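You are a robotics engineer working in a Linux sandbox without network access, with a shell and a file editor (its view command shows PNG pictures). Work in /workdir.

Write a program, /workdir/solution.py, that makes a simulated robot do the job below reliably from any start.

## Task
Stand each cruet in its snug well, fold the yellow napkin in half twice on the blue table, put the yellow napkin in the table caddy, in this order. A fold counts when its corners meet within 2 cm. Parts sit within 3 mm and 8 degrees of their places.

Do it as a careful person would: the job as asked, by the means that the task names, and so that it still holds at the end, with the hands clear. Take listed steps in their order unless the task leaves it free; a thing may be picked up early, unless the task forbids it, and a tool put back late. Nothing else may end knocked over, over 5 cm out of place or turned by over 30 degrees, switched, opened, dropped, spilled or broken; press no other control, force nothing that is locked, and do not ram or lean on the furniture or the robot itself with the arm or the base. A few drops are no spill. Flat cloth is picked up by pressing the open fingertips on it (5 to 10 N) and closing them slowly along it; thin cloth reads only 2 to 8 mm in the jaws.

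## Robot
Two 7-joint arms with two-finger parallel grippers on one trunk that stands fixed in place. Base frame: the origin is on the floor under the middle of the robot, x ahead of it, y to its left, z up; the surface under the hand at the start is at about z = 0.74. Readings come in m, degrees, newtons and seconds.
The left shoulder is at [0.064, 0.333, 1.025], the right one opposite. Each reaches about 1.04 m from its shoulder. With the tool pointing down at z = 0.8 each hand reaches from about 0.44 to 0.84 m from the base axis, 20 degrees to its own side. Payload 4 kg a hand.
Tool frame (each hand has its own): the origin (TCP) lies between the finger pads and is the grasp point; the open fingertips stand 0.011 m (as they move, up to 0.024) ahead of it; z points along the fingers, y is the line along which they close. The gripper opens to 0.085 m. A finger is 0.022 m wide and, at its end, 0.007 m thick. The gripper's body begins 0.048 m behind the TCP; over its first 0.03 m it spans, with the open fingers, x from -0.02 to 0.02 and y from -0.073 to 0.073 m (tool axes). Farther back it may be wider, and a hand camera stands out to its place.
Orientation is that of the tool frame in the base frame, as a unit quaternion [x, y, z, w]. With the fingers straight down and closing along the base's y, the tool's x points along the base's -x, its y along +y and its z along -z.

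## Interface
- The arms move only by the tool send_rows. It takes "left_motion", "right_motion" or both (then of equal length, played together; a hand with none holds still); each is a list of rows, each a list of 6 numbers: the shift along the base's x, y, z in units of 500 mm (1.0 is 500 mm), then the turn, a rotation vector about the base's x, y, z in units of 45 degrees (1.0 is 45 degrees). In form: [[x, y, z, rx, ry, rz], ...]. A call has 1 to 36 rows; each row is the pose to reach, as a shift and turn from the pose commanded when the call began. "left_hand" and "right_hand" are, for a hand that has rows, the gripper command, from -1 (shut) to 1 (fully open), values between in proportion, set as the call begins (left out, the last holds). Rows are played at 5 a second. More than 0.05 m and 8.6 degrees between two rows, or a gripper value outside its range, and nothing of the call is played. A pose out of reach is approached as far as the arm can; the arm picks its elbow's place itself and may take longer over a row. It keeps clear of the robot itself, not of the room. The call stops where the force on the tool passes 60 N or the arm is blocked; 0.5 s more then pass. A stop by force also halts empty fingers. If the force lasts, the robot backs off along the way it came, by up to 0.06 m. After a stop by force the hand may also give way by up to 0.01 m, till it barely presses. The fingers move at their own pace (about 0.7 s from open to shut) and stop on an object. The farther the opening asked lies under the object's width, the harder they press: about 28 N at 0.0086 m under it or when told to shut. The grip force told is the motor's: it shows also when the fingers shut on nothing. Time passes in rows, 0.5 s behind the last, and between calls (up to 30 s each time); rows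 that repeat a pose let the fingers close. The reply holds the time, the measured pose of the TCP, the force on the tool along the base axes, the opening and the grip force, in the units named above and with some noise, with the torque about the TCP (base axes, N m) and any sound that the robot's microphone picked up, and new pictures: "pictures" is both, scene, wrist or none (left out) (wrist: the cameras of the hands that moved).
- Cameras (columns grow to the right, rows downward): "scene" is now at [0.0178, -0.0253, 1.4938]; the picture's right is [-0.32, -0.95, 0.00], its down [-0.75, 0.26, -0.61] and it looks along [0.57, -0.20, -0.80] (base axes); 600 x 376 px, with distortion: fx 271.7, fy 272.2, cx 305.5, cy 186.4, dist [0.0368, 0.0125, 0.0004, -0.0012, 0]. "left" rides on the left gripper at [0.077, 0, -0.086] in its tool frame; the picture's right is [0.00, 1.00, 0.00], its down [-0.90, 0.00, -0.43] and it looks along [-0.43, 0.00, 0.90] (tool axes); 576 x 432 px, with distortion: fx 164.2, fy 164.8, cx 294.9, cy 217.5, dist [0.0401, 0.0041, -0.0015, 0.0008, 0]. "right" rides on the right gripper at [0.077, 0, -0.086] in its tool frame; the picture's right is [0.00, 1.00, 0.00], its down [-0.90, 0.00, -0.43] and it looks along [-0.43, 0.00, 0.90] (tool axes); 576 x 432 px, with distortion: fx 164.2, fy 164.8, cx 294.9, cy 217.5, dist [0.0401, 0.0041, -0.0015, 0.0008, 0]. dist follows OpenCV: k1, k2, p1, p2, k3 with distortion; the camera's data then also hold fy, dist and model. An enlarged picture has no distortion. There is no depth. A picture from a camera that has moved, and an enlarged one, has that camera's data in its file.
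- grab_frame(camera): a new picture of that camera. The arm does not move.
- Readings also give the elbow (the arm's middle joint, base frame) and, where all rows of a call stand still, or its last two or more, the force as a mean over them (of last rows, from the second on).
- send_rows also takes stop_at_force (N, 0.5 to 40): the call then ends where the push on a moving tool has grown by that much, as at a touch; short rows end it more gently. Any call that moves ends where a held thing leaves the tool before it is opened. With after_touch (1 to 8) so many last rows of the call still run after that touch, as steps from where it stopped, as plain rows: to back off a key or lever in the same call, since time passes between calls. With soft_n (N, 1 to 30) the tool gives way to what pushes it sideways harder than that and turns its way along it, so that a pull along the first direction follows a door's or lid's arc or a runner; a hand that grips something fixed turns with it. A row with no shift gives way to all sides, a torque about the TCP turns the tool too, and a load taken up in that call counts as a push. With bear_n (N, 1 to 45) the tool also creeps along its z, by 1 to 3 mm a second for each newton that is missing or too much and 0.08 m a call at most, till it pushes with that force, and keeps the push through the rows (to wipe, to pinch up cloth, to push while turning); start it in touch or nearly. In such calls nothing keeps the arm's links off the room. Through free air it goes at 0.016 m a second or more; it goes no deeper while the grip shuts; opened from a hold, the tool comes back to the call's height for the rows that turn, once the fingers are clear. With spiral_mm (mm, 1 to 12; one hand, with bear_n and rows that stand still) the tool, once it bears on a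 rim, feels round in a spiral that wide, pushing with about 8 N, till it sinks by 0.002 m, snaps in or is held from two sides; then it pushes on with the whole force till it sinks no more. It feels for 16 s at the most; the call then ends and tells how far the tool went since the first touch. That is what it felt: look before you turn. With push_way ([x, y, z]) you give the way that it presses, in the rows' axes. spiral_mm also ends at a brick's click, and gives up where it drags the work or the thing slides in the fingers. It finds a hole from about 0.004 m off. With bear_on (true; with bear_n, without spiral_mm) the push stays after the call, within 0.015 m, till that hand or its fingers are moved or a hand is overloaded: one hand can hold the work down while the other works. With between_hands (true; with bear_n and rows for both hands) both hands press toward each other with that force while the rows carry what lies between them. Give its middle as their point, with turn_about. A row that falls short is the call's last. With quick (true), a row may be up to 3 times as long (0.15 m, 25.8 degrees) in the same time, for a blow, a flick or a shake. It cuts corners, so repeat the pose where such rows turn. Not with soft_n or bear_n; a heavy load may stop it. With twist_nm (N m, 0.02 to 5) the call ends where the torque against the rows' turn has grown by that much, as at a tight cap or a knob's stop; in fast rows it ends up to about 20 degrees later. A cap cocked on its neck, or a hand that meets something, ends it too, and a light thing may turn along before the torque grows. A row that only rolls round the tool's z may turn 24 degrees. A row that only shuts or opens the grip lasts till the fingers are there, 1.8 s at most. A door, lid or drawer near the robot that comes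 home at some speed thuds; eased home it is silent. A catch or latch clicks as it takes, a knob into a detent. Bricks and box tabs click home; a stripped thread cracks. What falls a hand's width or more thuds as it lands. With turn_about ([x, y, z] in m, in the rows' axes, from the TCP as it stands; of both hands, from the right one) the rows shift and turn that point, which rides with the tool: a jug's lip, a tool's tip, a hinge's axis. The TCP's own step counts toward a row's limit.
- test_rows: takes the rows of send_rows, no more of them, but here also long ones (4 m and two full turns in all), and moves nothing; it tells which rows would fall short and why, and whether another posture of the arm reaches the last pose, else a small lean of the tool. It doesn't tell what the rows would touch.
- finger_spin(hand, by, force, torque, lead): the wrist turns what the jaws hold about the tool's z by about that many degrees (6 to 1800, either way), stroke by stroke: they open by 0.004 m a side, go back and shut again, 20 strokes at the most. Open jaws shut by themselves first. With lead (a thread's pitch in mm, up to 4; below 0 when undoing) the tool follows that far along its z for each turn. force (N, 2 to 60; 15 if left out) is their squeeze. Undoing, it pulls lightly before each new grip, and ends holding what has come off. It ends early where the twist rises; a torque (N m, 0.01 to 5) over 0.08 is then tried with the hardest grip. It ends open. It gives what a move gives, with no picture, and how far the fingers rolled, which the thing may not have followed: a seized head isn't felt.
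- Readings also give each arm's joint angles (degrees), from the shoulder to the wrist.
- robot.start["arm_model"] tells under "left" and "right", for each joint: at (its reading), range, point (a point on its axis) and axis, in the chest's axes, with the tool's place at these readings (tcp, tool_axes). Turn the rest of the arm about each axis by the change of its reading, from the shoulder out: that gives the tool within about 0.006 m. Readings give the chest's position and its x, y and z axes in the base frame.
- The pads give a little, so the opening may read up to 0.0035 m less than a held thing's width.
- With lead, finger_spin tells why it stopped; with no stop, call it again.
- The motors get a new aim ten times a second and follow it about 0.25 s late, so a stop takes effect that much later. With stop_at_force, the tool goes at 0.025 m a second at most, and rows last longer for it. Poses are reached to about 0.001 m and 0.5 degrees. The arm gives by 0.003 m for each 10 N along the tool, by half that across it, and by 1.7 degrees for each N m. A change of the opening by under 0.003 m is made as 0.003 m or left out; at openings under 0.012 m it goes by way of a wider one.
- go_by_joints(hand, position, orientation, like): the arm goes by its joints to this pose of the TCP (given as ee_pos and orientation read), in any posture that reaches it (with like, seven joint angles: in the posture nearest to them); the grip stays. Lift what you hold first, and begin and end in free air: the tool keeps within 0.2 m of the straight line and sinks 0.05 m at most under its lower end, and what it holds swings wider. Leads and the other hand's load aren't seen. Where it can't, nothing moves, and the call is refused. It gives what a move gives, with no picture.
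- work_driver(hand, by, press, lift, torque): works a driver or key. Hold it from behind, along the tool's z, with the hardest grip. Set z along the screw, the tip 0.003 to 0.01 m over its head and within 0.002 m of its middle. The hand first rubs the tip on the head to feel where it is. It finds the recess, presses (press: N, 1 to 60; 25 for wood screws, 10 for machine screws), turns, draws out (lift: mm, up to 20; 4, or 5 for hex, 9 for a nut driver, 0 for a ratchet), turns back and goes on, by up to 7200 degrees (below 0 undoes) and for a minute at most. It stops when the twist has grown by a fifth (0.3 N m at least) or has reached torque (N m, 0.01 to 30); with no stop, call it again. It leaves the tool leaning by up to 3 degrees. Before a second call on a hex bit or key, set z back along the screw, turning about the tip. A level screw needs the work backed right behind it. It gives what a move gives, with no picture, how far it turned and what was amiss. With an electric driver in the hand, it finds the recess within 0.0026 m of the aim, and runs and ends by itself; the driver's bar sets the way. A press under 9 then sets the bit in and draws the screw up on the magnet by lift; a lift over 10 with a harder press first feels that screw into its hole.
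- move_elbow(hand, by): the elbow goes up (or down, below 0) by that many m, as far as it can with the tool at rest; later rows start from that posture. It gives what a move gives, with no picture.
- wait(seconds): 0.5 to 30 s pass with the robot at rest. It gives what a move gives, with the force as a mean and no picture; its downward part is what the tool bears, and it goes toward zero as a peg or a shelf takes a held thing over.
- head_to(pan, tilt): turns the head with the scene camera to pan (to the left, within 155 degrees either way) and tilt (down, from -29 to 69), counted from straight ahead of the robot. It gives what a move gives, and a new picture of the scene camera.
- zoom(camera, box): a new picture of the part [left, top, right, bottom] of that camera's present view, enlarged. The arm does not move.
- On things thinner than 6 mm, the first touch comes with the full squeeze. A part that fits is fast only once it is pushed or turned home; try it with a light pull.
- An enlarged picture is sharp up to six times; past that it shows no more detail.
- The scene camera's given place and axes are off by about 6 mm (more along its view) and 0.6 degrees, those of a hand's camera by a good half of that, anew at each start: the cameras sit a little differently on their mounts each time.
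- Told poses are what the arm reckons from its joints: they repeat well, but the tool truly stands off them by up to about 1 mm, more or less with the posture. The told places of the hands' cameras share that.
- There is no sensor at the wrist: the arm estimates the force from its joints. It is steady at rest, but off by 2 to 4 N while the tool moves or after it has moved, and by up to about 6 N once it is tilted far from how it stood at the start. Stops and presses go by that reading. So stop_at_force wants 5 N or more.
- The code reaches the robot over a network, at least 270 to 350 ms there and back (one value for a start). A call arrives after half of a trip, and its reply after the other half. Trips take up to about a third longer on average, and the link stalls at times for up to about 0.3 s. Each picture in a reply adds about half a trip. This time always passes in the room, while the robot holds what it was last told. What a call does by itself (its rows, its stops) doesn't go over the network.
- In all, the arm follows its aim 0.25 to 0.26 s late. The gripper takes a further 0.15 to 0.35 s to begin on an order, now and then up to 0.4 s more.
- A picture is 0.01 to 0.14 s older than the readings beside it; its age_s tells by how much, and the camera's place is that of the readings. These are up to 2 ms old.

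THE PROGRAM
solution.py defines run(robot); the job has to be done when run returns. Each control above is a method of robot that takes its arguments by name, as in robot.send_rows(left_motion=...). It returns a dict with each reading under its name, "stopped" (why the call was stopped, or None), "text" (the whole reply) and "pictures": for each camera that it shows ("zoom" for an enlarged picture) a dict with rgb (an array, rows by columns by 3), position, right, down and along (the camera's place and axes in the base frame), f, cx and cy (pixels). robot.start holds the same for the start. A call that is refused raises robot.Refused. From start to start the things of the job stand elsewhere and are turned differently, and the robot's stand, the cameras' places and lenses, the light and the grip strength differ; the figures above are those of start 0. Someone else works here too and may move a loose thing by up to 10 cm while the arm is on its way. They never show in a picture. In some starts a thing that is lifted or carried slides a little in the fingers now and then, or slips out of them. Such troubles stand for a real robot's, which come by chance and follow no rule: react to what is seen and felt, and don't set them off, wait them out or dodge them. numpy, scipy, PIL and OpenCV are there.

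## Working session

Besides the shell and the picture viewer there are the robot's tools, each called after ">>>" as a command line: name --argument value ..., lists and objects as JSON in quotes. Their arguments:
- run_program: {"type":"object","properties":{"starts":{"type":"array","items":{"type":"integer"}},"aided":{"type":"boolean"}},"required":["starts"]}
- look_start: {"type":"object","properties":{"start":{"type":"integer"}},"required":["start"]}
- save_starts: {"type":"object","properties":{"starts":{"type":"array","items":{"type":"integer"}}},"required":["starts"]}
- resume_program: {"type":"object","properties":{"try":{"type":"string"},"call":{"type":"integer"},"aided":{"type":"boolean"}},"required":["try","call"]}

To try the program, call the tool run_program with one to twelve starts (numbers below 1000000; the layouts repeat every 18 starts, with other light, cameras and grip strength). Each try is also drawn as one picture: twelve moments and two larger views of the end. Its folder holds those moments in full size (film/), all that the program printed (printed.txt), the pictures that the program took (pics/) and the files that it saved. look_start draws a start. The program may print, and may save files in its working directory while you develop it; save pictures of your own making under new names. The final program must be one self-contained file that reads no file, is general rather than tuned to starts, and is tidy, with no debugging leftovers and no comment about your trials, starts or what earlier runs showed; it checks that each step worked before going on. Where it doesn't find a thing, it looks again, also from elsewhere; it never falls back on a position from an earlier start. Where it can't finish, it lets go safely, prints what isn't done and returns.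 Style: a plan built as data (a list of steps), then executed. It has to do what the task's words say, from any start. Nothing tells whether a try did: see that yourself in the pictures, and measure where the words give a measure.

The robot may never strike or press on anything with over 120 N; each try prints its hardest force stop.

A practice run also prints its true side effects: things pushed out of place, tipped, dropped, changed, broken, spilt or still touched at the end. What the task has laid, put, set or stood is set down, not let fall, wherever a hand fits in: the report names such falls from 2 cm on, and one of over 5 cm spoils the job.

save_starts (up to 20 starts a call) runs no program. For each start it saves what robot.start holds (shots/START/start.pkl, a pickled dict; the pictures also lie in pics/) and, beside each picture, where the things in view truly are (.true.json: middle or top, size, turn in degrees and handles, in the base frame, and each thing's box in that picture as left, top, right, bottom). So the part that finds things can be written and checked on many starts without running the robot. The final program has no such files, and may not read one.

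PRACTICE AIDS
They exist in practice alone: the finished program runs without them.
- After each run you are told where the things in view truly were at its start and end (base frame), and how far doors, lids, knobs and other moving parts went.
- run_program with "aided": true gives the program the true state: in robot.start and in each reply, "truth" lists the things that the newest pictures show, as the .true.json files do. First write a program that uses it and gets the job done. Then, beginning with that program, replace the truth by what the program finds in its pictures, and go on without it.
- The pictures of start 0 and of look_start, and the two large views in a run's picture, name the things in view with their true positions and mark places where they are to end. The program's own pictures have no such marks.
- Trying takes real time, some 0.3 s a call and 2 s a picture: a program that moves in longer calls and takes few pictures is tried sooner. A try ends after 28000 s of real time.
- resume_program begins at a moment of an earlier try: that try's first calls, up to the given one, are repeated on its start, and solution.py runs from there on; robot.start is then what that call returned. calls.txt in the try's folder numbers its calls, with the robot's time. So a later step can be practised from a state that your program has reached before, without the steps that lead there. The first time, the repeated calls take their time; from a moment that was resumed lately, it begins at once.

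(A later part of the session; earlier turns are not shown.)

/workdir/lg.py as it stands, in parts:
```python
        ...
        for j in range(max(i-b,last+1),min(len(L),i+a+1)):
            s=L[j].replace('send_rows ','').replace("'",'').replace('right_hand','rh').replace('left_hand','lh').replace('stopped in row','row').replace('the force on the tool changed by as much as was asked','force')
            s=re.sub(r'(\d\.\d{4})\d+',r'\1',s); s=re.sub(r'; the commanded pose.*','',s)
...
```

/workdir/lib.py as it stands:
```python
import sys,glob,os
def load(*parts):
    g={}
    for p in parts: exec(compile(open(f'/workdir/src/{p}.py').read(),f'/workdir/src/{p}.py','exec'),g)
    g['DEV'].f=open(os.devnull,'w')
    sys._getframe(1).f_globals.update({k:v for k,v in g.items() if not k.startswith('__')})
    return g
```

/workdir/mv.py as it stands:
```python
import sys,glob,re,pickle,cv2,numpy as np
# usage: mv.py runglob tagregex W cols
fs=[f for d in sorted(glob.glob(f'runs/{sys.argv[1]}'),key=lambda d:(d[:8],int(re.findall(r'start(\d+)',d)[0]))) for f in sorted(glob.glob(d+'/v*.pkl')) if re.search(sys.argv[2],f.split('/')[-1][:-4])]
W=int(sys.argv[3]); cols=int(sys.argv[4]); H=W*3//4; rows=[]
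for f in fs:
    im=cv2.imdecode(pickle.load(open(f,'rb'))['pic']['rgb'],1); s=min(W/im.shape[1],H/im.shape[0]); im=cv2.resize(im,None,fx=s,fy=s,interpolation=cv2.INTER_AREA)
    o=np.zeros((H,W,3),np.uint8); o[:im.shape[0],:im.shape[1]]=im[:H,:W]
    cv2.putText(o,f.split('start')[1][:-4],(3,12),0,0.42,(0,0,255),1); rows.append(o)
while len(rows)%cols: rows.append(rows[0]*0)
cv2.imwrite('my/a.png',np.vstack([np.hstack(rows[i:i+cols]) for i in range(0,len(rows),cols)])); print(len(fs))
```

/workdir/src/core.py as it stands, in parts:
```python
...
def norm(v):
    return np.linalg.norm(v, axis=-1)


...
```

View /workdir/my/a.png

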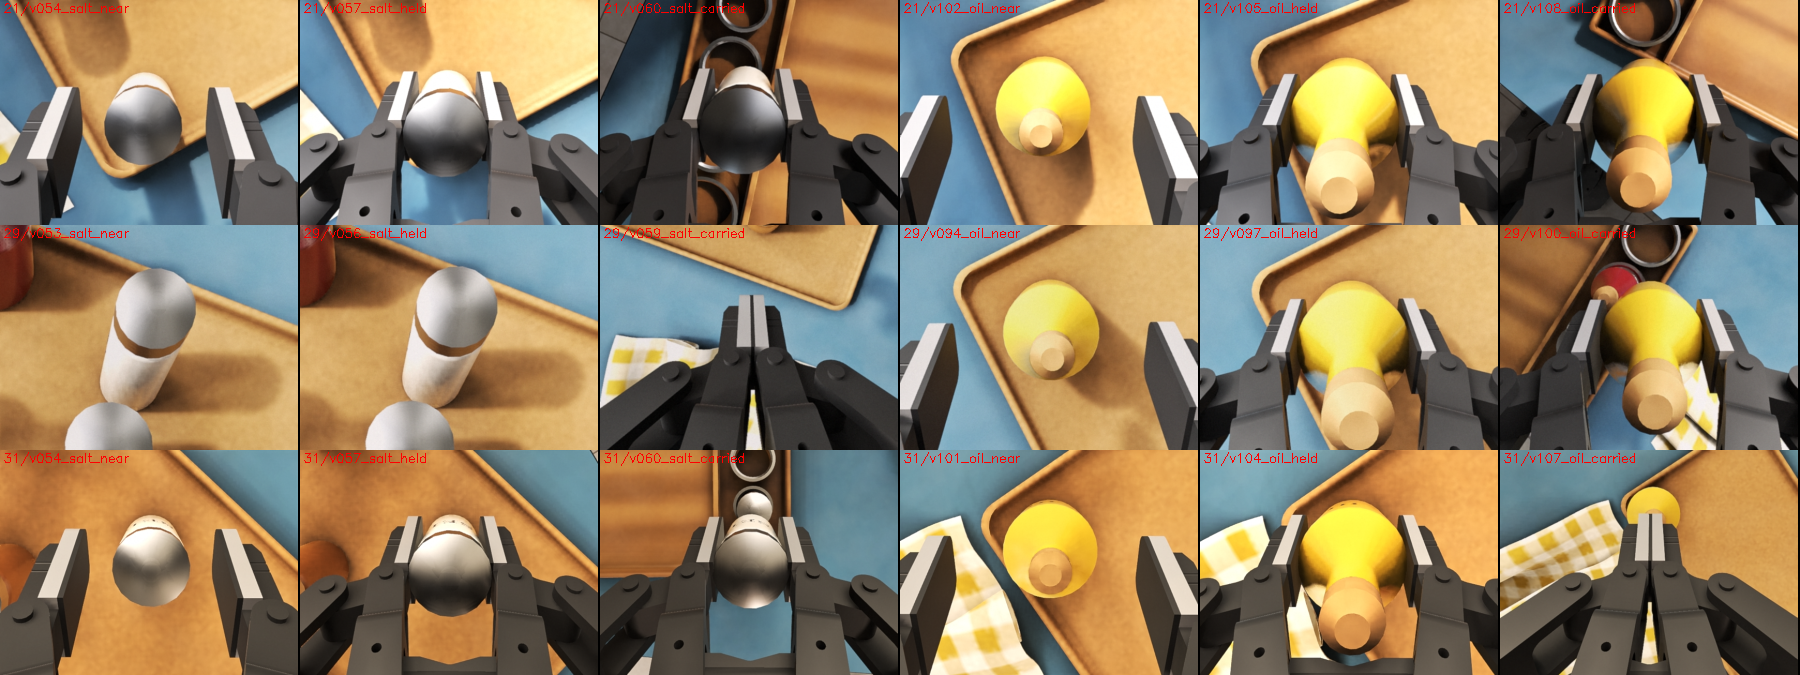

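```bash
cd /workdir; cat > m4.py <<'EOF'
from lib import *; load('core','dev')
import json
for d in sorted(glob.glob('runs/01[23]*')):
    T={}; held=set()
    for f in sorted(glob.glob(d+'/v*.pkl')):
        p=pickle.load(open(f,'rb')); tag=p['tag']
        if tag.endswith('_held'): held.add(tag[:-5]+' cruet')
        for t in p['truth']:
            if 'centre' in t and t['name'] not in held:
                c=np.array(t['centre'])
                if t['name'] in T and norm(c-T[t['name']])>0.008: print(d,tag,t['name'],c-T[t['name']])
                T[t['name']]=c
EOF
python m4.py; grep -v zoom runs/013_start29/log.txt | sed -n 10,40p | sed -E 's/send_rows //; s/F \[[^]]*\]//; s/\{[^}]*\}//' | grep ' q ' | cut -c1-130
```

```text
runs/012_start4 oil_stood vitamin tablet [0.024 0.    0.   ]
runs/013_start20 table vitamin tablet [ 0.012 -0.021  0.   ]
runs/013_start20 scruets vitamin tablet [-0.012  0.021  0.   ]
runs/013_start20 scruets vitamin tablet [ 0.012 -0.021  0.   ]
runs/013_start20 scaddy vitamin tablet [-0.012  0.021  0.   ]
runs/013_start20 scaddy vitamin tablet [ 0.012 -0.021  0.   ]
runs/013_start20 survey0 vitamin tablet [-0.012  0.021  0.   ]
runs/013_start20 survey0 vitamin tablet [ 0.012 -0.021  0.   ]
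runs/013_start20 survey1 vitamin tablet [-0.012  0.021  0.   ]
runs/013_start20 survey1 vitamin tablet [ 0.012 -0.021  0.   ]
runs/013_start20 survey2 vitamin tablet [-0.012  0.021  0.   ]
runs/013_start20 survey2 vitamin tablet [ 0.012 -0.021  0.   ]
runs/013_start20 cal0 vitamin tablet [-0.012  0.021  0.   ]
runs/013_start20 cal0 vitamin tablet [ 0.012 -0.021  0.   ]
runs/013_start20 cal1 vitamin tablet [-0.012  0.021  0.   ]
runs/013_start20 cal1 cheese pot [0.    0.084 0.   ]
runs/013_start20 cal1 cheese pot [ 0.    -0.168  0.   ]
runs/013_start20 cal1 vitamin tablet [ 0.012 -0.021  0.   ]
runs/013_start20 cal2 vitamin tablet [-0.012  0.021  0.   ]
runs/013_start20 cal2 vitamin tablet [ 0.012 -0.021  0.   ]
runs/013_start20 cal3 vitamin tablet [-0.012  0.021  0.   ]
runs/013_start20 cal3 vitamin tablet [ 0.012 -0.021  0.   ]
runs/013_start20 herb_hover vitamin tablet [-0.012  0.021  0.   ]
runs/013_start20 herb_hover vitamin tablet [ 0.012 -0.021  0.   ]
runs/013_start20 herb_near vitamin tablet [-0.012  0.021  0.   ]
runs/013_start20 herb_near vitamin tablet [ 0.012 -0.021  0.   ]
runs/013_start20 herb_held vitamin tablet [-0.012  0.021  0.   ]
runs/013_start20 herb_held vitamin tablet [ 0.012 -0.021  0.   ]
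runs/013_start20 herb_well vitamin tablet [-0.012  0.021  0.   ]
runs/013_start20 herb_well vitamin tablet [ 0.012 -0.021  0.   ]
runs/013_start20 herb_carried vitamin tablet [-0.012  0.021  0.   ]
runs/013_start20 herb_carried vitamin tablet [ 0.012 -0.021  0.   ]
runs/013_start20 herb_stood vitamin tablet [-0.012  0.021  0.   ]
runs/013_start20 herb_stood vitamin tablet [ 0.012 -0.021  0.   ]
runs/013_start20 pepper_hover vitamin tablet [-0.012  0.021  0.   ]
runs/013_start20 pepper_hover vitamin tablet [ 0.012 -0.021  0.   ]
runs/013_start20 pepper_near vitamin tablet [-0.012  0.021  0.   ]
runs/013_start20 pepper_near vitamin tablet [ 0.012 -0.021  0.   ]
runs/013_start20 pepper_held vitamin tablet [-0.012  0.021  0.   ]
runs/013_start20 pepper_held vitamin tablet [ 0.012 -0.021  0.   ]
runs/013_start20 pepper_well vitamin tablet [-0.012  0.021  0.   ]
runs/013_start20 pepper_well vitamin tablet [ 0.012 -0.021  0.   ]
runs/013_start20 pepper_carried vitamin tablet [-0.012  0.021  0.   ]
runs/013_start20 pepper_carried vitamin tablet [ 0.012 -0.021  0.   ]
runs/013_start20 pepper_stood vitamin tablet [-0.012  0.021  0.   ]
runs/013_start20 pepper_stood vitamin tablet [ 0.012 -0.021  0.   ]
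runs/013_start20 salt_hover vitamin tablet [-0.012  0.021  0.   ]
runs/013_start20 salt_hover vitamin tablet [ 0.012 -0.021  0.   ]
runs/013_start20 salt_near vitamin tablet [-0.012  0.021  0.   ]
runs/013_start20 salt_near vitamin tablet [ 0.012 -0.021  0.   ]
runs/013_start20 salt_held vitamin tablet [-0.012  0.021  0.   ]
runs/013_start20 salt_held vitamin tablet [ 0.012 -0.021  0.   ]
runs/013_start20 salt_well vitamin tablet [-0.012  0.021  0.   ]
runs/013_start20 salt_well vitamin tablet [ 0.012 -0.021  0.   ]
runs/013_start20 salt_carried vitamin tablet [-0.012  0.021  0.   ]
runs/013_start20 salt_carried vitamin tablet [ 0.012 -0.021  0.   ]
runs/013_start20 salt_stood table caddy [-0.002  0.008  0.   ]
runs/013_start20 salt_stood vitamin tablet [-0.012  0.021  0.   ]
runs/013_start20 salt_stood vitamin tablet [ 0.012 -0.021  0.   ]
runs/013_start20 mustard_hover vitamin tablet [-0.012  0.021  0.   ]
runs/013_start20 mustard_hover vitamin tablet [ 0.012 -0.021  0.   ]
runs/013_start20 mustard_near vitamin tablet [-0.012  0.021  0.   ]
runs/013_start20 mustard_near vitamin tablet [ 0.012 -0.021  0.   ]
runs/013_start20 mustard_held vitamin tablet [-0.012  0.021  0.   ]
runs/013_start20 mustard_held vitamin tablet [ 0.012 -0.021  0.   ]
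runs/013_start20 mustard_well vitamin tablet [-0.012  0.021  0.   ]
runs/013_start20 mustard_well vitamin tablet [ 0.012 -0.021  0.   ]
runs/013_start20 mustard_carried vitamin tablet [-0.012  0.021  0.   ]
runs/013_start20 mustard_carried vitamin tablet [ 0.012 -0.021  0.   ]
runs/013_start20 mustard_stood vitamin tablet [-0.012  0.021  0.   ]
runs/013_start20 mustard_stood vitamin tablet [ 0.012 -0.021  0.   ]
runs/013_start20 vinegar_hover vitamin tablet [-0.012  0.021  0.   ]
runs/013_start20 vinegar_hover vitamin tablet [ 0.012 -0.021  0.   ]
runs/013_start20 vinegar_near vitamin tablet [-0.012  0.021  0.   ]
runs/013_start20 vinegar_near vitamin tablet [ 0.012 -0.021  0.   ]
runs/013_start20 vinegar_held vitamin tablet [-0.012  0.021  0.   ]
runs/013_start20 vinegar_held vitamin tablet [ 0.012 -0.021  0.   ]
runs/013_start20 vinegar_well vitamin tablet [-0.012  0.021  0.   ]
runs/013_start20 vinegar_well vitamin tablet [ 0.012 -0.021  0.   ]
runs/013_start20 vinegar_carried vitamin tablet [-0.012  0.021  0.   ]
runs/013_start20 vinegar_carried vitamin tablet [ 0.012 -0.021  0.   ]
runs/013_start20 vinegar_stood table caddy [-0.004 -0.007  0.   ]
runs/013_start20 vinegar_stood vitamin tablet [-0.012  0.021  0.   ]
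runs/013_start20 vinegar_stood vitamin tablet [ 0.012 -0.021  0.   ]
runs/013_start20 oil_hover vitamin tablet [-0.012  0.021  0.   ]
runs/013_start20 oil_hover vitamin tablet [ 0.012 -0.021  0.   ]
runs/013_start20 oil_near vitamin tablet [-0.012  0.021  0.   ]
runs/013_start20 oil_near vitamin tablet [ 0.012 -0.021  0.   ]
runs/013_start20 oil_held vitamin tablet [-0.012  0.021  0.   ]
runs/013_start20 oil_held vitamin tablet [ 0.012 -0.021  0.   ]
runs/013_start20 oil_well vitamin tablet [-0.012  0.021  0.   ]
runs/013_start20 oil_well vitamin tablet [ 0.012 -0.021  0.   ]
runs/013_start20 oil_carried vitamin tablet [-0.012  0.021  0.   ]
runs/013_start20 oil_carried vitamin tablet [ 0.012 -0.021  0.   ]
runs/013_start20 endtable vitamin tablet [-0.012  0.021  0.   ]
runs/013_start20 endtable vitamin tablet [ 0.012 -0.021  0.   ]
runs/013_start20 endwells vitamin tablet [-0.012  0.021  0.   ]
runs/013_start20 endwells vitamin tablet [ 0.012 -0.021  0.   ]
runs/013_start21 table vitamin tablet [ 0.012 -0.021  0.   ]
runs/013_start21 scruets vitamin tablet [-0.012  0.021  0.   ]
runs/013_start21 scruets vitamin tablet [ 0.012 -0.021  0.   ]
runs/013_start21 scaddy vitamin tablet [-0.012  0.021  0.   ]
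runs/013_start21 scaddy vitamin tablet [ 0.012 -0.021  0.   ]
runs/013_start21 survey0 vitamin tablet [-0.012  0.021  0.   ]
runs/013_start21 survey0 vitamin tablet [ 0.012 -0.021  0.   ]
runs/013_start21 survey1 vitamin tablet [-0.012  0.021  0.   ]
runs/013_start21 survey1 vitamin tablet [ 0.012 -0.021  0.   ]
runs/013_start21 survey2 vitamin tablet [-0.012  0.021  0.   ]
runs/013_start21 survey2 vitamin tablet [ 0.012 -0.021  0.   ]
runs/013_start21 cal0 vitamin tablet [-0.012  0.021  0.   ]
runs/013_start21 cal0 vitamin tablet [ 0.012 -0.021  0.   ]
runs/013_start21 cal1 vitamin tablet [-0.012  0.021  0.   ]
runs/013_start21 cal1 vitamin tablet [ 0.012 -0.021  0.   ]
runs/013_start21 cal2 vitamin tablet [-0.012  0.021  0.   ]
runs/013_start21 cal2 vitamin tablet [ 0.012 -0.021  0.   ]
runs/013_start21 cal3 vitamin tablet [-0.012  0.021  0.   ]
runs/013_start21 cal3 vitamin tablet [ 0.012 -0.021  0.   ]
runs/013_start21 herb_hover vitamin tablet [-0.012  0.021  0.   ]
runs/013_start21 herb_hover vitamin tablet [ 0.012 -0.021  0.   ]
runs/013_start21 herb_near vitamin tablet [-0.012  0.021  0.   ]
runs/013_start21 herb_near vitamin tablet [ 0.012 -0.021  0.   ]
runs/013_start21 herb_held vitamin tablet [-0.012  0.021  0.   ]
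runs/013_start21 herb_held vitamin tablet [ 0.012 -0.021  0.   ]
runs/013_start21 pepper_hover vitamin tablet [-0.012  0.021  0.   ]
runs/013_start21 pepper_hover vitamin tablet [ 0.012 -0.021  0.   ]
runs/013_start21 pepper_near vitamin tablet [-0.012  0.021  0.   ]
runs/013_start21 pepper_near vitamin tablet [ 0.012 -0.021  0.   ]
runs/013_start21 pepper_held vitamin tablet [-0.012  0.021  0.   ]
runs/013_start21 pepper_held vitamin tablet [ 0.012 -0.021  0.   ]
runs/013_start21 salt_hover vitamin tablet [-0.012  0.021  0.   ]
runs/013_start21 salt_hover vitamin tablet [ 0.012 -0.021  0.   ]
runs/013_start21 salt_near vitamin tablet [-0.012  0.021  0.   ]
runs/013_start21 salt_near vitamin tablet [ 0.012 -0.021  0.   ]
runs/013_start21 salt_held vitamin tablet [-0.012  0.021  0.   ]
runs/013_start21 salt_held vitamin tablet [ 0.012 -0.021  0.   ]
runs/013_start21 salt_well vitamin tablet [-0.012  0.021  0.   ]
runs/013_start21 salt_well vitamin tablet [ 0.012 -0.021  0.   ]
runs/013_start21 salt_carried vitamin tablet [-0.012  0.021  0.   ]
runs/013_start21 salt_carried vitamin tablet [ 0.012 -0.021  0.   ]
runs/013_start21 mustard_hover vitamin tablet [-0.012  0.021  0.   ]
runs/013_start21 mustard_hover vitamin tablet [ 0.012 -0.021  0.   ]
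runs/013_start21 mustard_near vitamin tablet [-0.012  0.021  0.   ]
runs/013_start21 mustard_near vitamin tablet [ 0.012 -0.021  0.   ]
runs/013_start21 mustard_held vitamin tablet [-0.012  0.021  0.   ]
runs/013_start21 mustard_held vitamin tablet [ 0.012 -0.021  0.   ]
runs/013_start21 mustard_well vitamin tablet [-0.012  0.021  0.   ]
runs/013_start21 mustard_well vitamin tablet [ 0.012 -0.021  0.   ]
runs/013_start21 mustard_carried vitamin tablet [-0.012  0.021  0.   ]
runs/013_start21 mustard_carried vitamin tablet [ 0.012 -0.021  0.   ]
runs/013_start21 mustard_stood vitamin tablet [-0.012  0.021  0.   ]
runs/013_start21 vinegar_hover vitamin tablet [ 0.012 -0.021  0.   ]
runs/013_start21 vinegar_near vitamin tablet [-0.012  0.021  0.   ]
runs/013_start21 vinegar_near vitamin tablet [ 0.012 -0.021  0.   ]
runs/013_start21 vinegar_held vitamin tablet [-0.012  0.021  0.   ]
runs/013_start21 vinegar_held vitamin tablet [ 0.012 -0.021  0.   ]
runs/013_start21 vinegar_well vitamin tablet [-0.012  0.021  0.   ]
runs/013_start21 vinegar_well vitamin tablet [ 0.012 -0.021  0.   ]
runs/013_start21 vinegar_carried vitamin tablet [-0.012  0.021  0.   ]
runs/013_start21 vinegar_carried vitamin tablet [ 0.012 -0.021  0.   ]
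runs/013_start21 vinegar_stood vitamin tablet [-0.012  0.021  0.   ]
runs/013_start21 vinegar_stood vitamin tablet [ 0.012 -0.021  0.   ]
runs/013_start21 oil_hover vitamin tablet [-0.012  0.021  0.   ]
runs/013_start21 oil_hover vitamin tablet [ 0.012 -0.021  0.   ]
runs/013_start21 oil_near vitamin tablet [-0.012  0.021  0.   ]
runs/013_start21 oil_near vitamin tablet [ 0.012 -0.021  0.   ]
runs/013_start21 oil_held vitamin tablet [-0.012  0.021  0.   ]
runs/013_start21 oil_held vitamin tablet [ 0.012 -0.021  0.   ]
runs/013_start21 oil_well vitamin tablet [-0.012  0.021  0.   ]
runs/013_start21 oil_well vitamin tablet [ 0.012 -0.021  0.   ]
runs/013_start21 oil_carried vitamin tablet [-0.012  0.021  0.   ]
runs/013_start21 oil_carried vitamin tablet [ 0.012 -0.021  0.   ]
runs/013_start21 oil_stood vitamin tablet [-0.012  0.021  0.   ]
runs/013_start21 oil_stood vitamin tablet [ 0.012 -0.021  0.   ]
runs/013_start21 endtable vitamin tablet [-0.012  0.021  0.   ]
runs/013_start21 endtable vitamin tablet [ 0.012 -0.021  0.   ]
runs/013_start21 endwells vitamin tablet [-0.012  0.021  0.   ]
runs/013_start21 endwells vitamin tablet [ 0.012 -0.021  0.   ]
runs/013_start23 table vitamin tablet [ 0.012 -0.021  0.   ]
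runs/013_start23 scruets vitamin tablet [-0.012  0.021  0.   ]
runs/013_start23 scruets vitamin tablet [ 0.012 -0.021  0.   ]
runs/013_start23 scaddy vitamin tablet [-0.012  0.021  0.   ]
runs/013_start23 scaddy vitamin tablet [ 0.012 -0.021  0.   ]
runs/013_start23 survey0 vitamin tablet [-0.012  0.021  0.   ]
runs/013_start23 survey0 vitamin tablet [ 0.012 -0.021  0.   ]
runs/013_start23 survey1 vitamin tablet [-0.012  0.021  0.   ]
runs/013_start23 survey1 vitamin tablet [ 0.012 -0.021  0.   ]
runs/013_start23 survey2 vitamin tablet [-0.012  0.021  0.   ]
runs/013_start23 survey2 vitamin tablet [ 0.012 -0.021  0.   ]
runs/013_start23 cal0 vitamin tablet [-0.012  0.021  0.   ]
runs/013_start23 cal0 vitamin tablet [ 0.012 -0.021  0.   ]
runs/013_start23 cal1 vitamin tablet [-0.012  0.021  0.   ]
runs/013_start23 cal1 vitamin tablet [ 0.012 -0.021  0.   ]
runs/013_start23 cal2 vitamin tablet [-0.012  0.021  0.   ]
runs/013_start23 cal2 vitamin tablet [ 0.012 -0.021  0.   ]
runs/013_start23 cal3 vitamin tablet [-0.012  0.021  0.   ]
runs/013_start23 cal3 vitamin tablet [ 0.012 -0.021  0.   ]
runs/013_start23 herb_hover vitamin tablet [-0.012  0.021  0.   ]
runs/013_start23 herb_hover vitamin tablet [ 0.012 -0.021  0.   ]
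runs/013_start23 herb_near vitamin tablet [-0.012  0.021  0.   ]
runs/013_start23 herb_near vitamin tablet [ 0.012 -0.021  0.   ]
runs/013_start23 herb_held vitamin tablet [-0.012  0.021  0.   ]
runs/013_start23 herb_held vitamin tablet [ 0.012 -0.021  0.   ]
runs/013_start23 herb_well vitamin tablet [-0.012  0.021  0.   ]
runs/013_start23 herb_well vitamin tablet [ 0.012 -0.021  0.   ]
runs/013_start23 herb_carried vitamin tablet [-0.012  0.021  0.   ]
runs/013_start23 herb_carried vitamin tablet [ 0.012 -0.021  0.   ]
runs/013_start23 herb_stood vitamin tablet [-0.012  0.021  0.   ]
runs/013_start23 herb_stood vitamin tablet [ 0.012 -0.021  0.   ]
runs/013_start23 pepper_hover vitamin tablet [-0.012  0.021  0.   ]
runs/013_start23 pepper_hover vitamin tablet [ 0.012 -0.021  0.   ]
runs/013_start23 pepper_near vitamin tablet [-0.012  0.021  0.   ]
runs/013_start23 pepper_near vitamin tablet [ 0.012 -0.021  0.   ]
runs/013_start23 pepper_held vitamin tablet [-0.012  0.021  0.   ]
runs/013_start23 pepper_held vitamin tablet [ 0.012 -0.021  0.   ]
runs/013_start23 pepper_well vitamin tablet [-0.012  0.021  0.   ]
runs/013_start23 pepper_well vitamin tablet [ 0.012 -0.021  0.   ]
runs/013_start23 pepper_carried vitamin tablet [-0.012  0.021  0.   ]
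runs/013_start23 pepper_carried vitamin tablet [ 0.012 -0.021  0.   ]
runs/013_start23 pepper_stood vitamin tablet [-0.012  0.021  0.   ]
runs/013_start23 pepper_stood vitamin tablet [ 0.012 -0.021  0.   ]
runs/013_start23 salt_hover vitamin tablet [-0.012  0.021  0.   ]
runs/013_start23 salt_hover vitamin tablet [ 0.012 -0.021  0.   ]
runs/013_start23 salt_near vitamin tablet [-0.012  0.021  0.   ]
runs/013_start23 salt_near vitamin tablet [ 0.012 -0.021  0.   ]
runs/013_start23 salt_held vitamin tablet [-0.012  0.021  0.   ]
runs/013_start23 salt_held vitamin tablet [ 0.012 -0.021  0.   ]
runs/013_start23 salt_well vitamin tablet [-0.012  0.021  0.   ]
runs/013_start23 salt_well vitamin tablet [ 0.012 -0.021  0.   ]
runs/013_start23 salt_carried vitamin tablet [-0.012  0.021  0.   ]
runs/013_start23 salt_carried vitamin tablet [ 0.012 -0.021  0.   ]
runs/013_start23 salt_stood vitamin tablet [-0.012  0.021  0.   ]
runs/013_start23 salt_stood vitamin tablet [ 0.012 -0.021  0.   ]
runs/013_start23 mustard_hover vitamin tablet [-0.012  0.021  0.   ]
runs/013_start23 mustard_hover vitamin tablet [ 0.012 -0.021  0.   ]
runs/013_start23 mustard_near vitamin tablet [-0.012  0.021  0.   ]
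runs/013_start23 mustard_near vitamin tablet [ 0.012 -0.021  0.   ]
runs/013_start23 mustard_held vitamin tablet [-0.012  0.021  0.   ]
runs/013_start23 mustard_held vitamin tablet [ 0.012 -0.021  0.   ]
runs/013_start23 mustard_well vitamin tablet [-0.012  0.021  0.   ]
runs/013_start23 mustard_well vitamin tablet [ 0.012 -0.021  0.   ]
runs/013_start23 mustard_carried vitamin tablet [-0.012  0.021  0.   ]
runs/013_start23 mustard_carried vitamin tablet [ 0.012 -0.021  0.   ]
runs/013_start23 mustard_stood vitamin tablet [-0.012  0.021  0.   ]
runs/013_start23 mustard_stood vitamin tablet [ 0.012 -0.021  0.   ]
runs/013_start23 vinegar_hover vitamin tablet [-0.012  0.021  0.   ]
runs/013_start23 vinegar_hover vitamin tablet [ 0.012 -0.021  0.   ]
runs/013_start23 vinegar_near vitamin tablet [-0.012  0.021  0.   ]
runs/013_start23 vinegar_near vitamin tablet [ 0.012 -0.021  0.   ]
runs/013_start23 vinegar_held vitamin tablet [-0.012  0.021  0.   ]
runs/013_start23 vinegar_held vitamin tablet [ 0.012 -0.021  0.   ]
runs/013_start23 vinegar_well vitamin tablet [-0.012  0.021  0.   ]
runs/013_start23 vinegar_well vitamin tablet [ 0.012 -0.021  0.   ]
runs/013_start23 vinegar_carried vitamin tablet [-0.012  0.021  0.   ]
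runs/013_start23 vinegar_carried vitamin tablet [ 0.012 -0.021  0.   ]
runs/013_start23 vinegar_stood vitamin tablet [-0.012  0.021  0.   ]
runs/013_start23 vinegar_stood vitamin tablet [ 0.012 -0.021  0.   ]
runs/013_start23 oil_hover vitamin tablet [-0.012  0.021  0.   ]
runs/013_start23 oil_hover vitamin tablet [ 0.012 -0.021  0.   ]
runs/013_start23 oil_near vitamin tablet [-0.012  0.021  0.   ]
runs/013_start23 oil_near vitamin tablet [ 0.012 -0.021  0.   ]
runs/013_start23 oil_held vitamin tablet [-0.012  0.021  0.   ]
runs/013_start23 oil_held vitamin tablet [ 0.012 -0.021  0.   ]
runs/013_start23 oil_well vitamin tablet [-0.012  0.021  0.   ]
runs/013_start23 oil_well vitamin tablet [ 0.012 -0.021  0.   ]
runs/013_start23 oil_carried vitamin tablet [-0.012  0.021  0.   ]
runs/013_start23 oil_carried vitamin tablet [ 0.012 -0.021  0.   ]
runs/013_start23 endtable vitamin tablet [-0.012  0.021  0.   ]
runs/013_start23 endtable vitamin tablet [ 0.012 -0.021  0.   ]
runs/013_start23 endwells vitamin tablet [-0.012  0.021  0.   ]
runs/013_start23 endwells vitamin tablet [ 0.012 -0.021  0.   ]
runs/013_start28 cal2 table caddy [0.026 0.002 0.   ]
runs/013_start31 pepper_stood table caddy [-0.003 -0.008  0.   ]
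20 t 78.7  right [0.4535, -0.7608, 0.8993]  gap 0.0852 q [-28, 33, 29, 101, 144, -28, -149] 
22 t 81.3  right [0.481, -0.7895, 0.8346]  gap 0.0355 q [-34, 42, 22, 96, 139, -23, -145] 
24 t 84.4  right [0.4808, -0.7902, 0.7933]  gap 0.0355 q [-36, 46, 18, 97, 135, -17, -140] 
25 t 85.8  right [0.4811, -0.7901, 0.7934]  gap 0.0208 q [-36, 46, 19, 97, 135, -18, -140] 
27 t 91.8  right [0.4458, -0.1834, 0.8802]  gap 0.0208 q [32, 16, 14, 133, 142, -8, -142] 
30 t 94.7  right [0.5019, -0.1623, 0.8233]  gap 0.0208 q [18, 30, -3, 125, 132, 1, -131] 
31 t 97.0  right [0.5015, -0.1621, 0.7948]  gap 0.0208 q [11, 36, -13, 126, 134, 9, -131] 
32 t 99.3  right [0.5015, -0.1622, 0.7949]  gap 0.0268 q [11, 36, -13, 126, 134, 9, -130] 
33 t 101.2  right [0.5009, -0.1629, 0.8958]  gap 0.0268 q [44, 21, 29, 122, 142, -18, -143] 
35 t 105.4  right [0.4677, -0.6441, 0.8997]  gap 0.0852 q [-6, 28, 44, 114, 129, -28, -132] 
37 t 107.6  right [0.4983, -0.6681, 0.8404]  gap 0.0404 q [-16, 37, 32, 111, 118, -22, -123] 
39 t 110.9  right [0.4992, -0.6681, 0.7937]  gap 0.0404 q [-24, 41, 20, 111, 109, -13, -113] 
40 t 112.4  right [0.4992, -0.668, 0.7938]  gap 0.0256 q [-24, 41, 20, 111, 109, -13, -113] 
42 t 117.7  right [0.4799, -0.16, 0.8703]  gap 0.0256 q [71, 31, 56, 125, 127, -19, -156] 
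45 t 120.7  right [0.5385, -0.1608, 0.8229]  gap 0.0256 q [54, 38, 40, 118, 118, -14, -147] 
46 t 123.3  right [0.5392, -0.1606, 0.7946]  gap 0.0256 q [46, 40, 29, 118, 111, -7, -139] STOP stopped in row 5 (right hand): the
47 t 124.7  right [0.5394, -0.1604, 0.7943]  gap 0.0316 q [46, 40, 29, 118, 111, -7, -139] 
48 t 126.5  right [0.5396, -0.16, 0.9008]  gap 0.0316 q [67, 34, 60, 114, 132, -30, -159] 
50 t 131.9  right [0.5665, -0.6099, 0.8985]  gap 0.0852 q [19, 85, 115, 94, 95, -90, -175] 
52 t 134.1  right [0.567, -0.6108, 0.8982]  gap 0.0451 q [18, 87, 117, 94, 93, -92, -176] 
54 t 135.9  right [0.5659, -0.6179, 0.8921]  gap 0.0451 q [16, 90, 121, 94, 89, -96, -175] 
55 t 138.1  right [0.566, -0.6177, 0.8922]  gap 0.0 q [16, 90, 121, 94, 89, -96, -175] 
57 t 139.7  right [0.5652, -0.6273, 0.8916]  gap 0.0 q [17, 86, 115, 93, 93, -90, -175] 
```

```bash
cd /workdir; python mv.py '01[23]*' '_table$' 450 4 >/dev/null; cp my/a.png my/b.png; python mv.py '01[23]*' 'survey0' 340 5
```

```text
14
```

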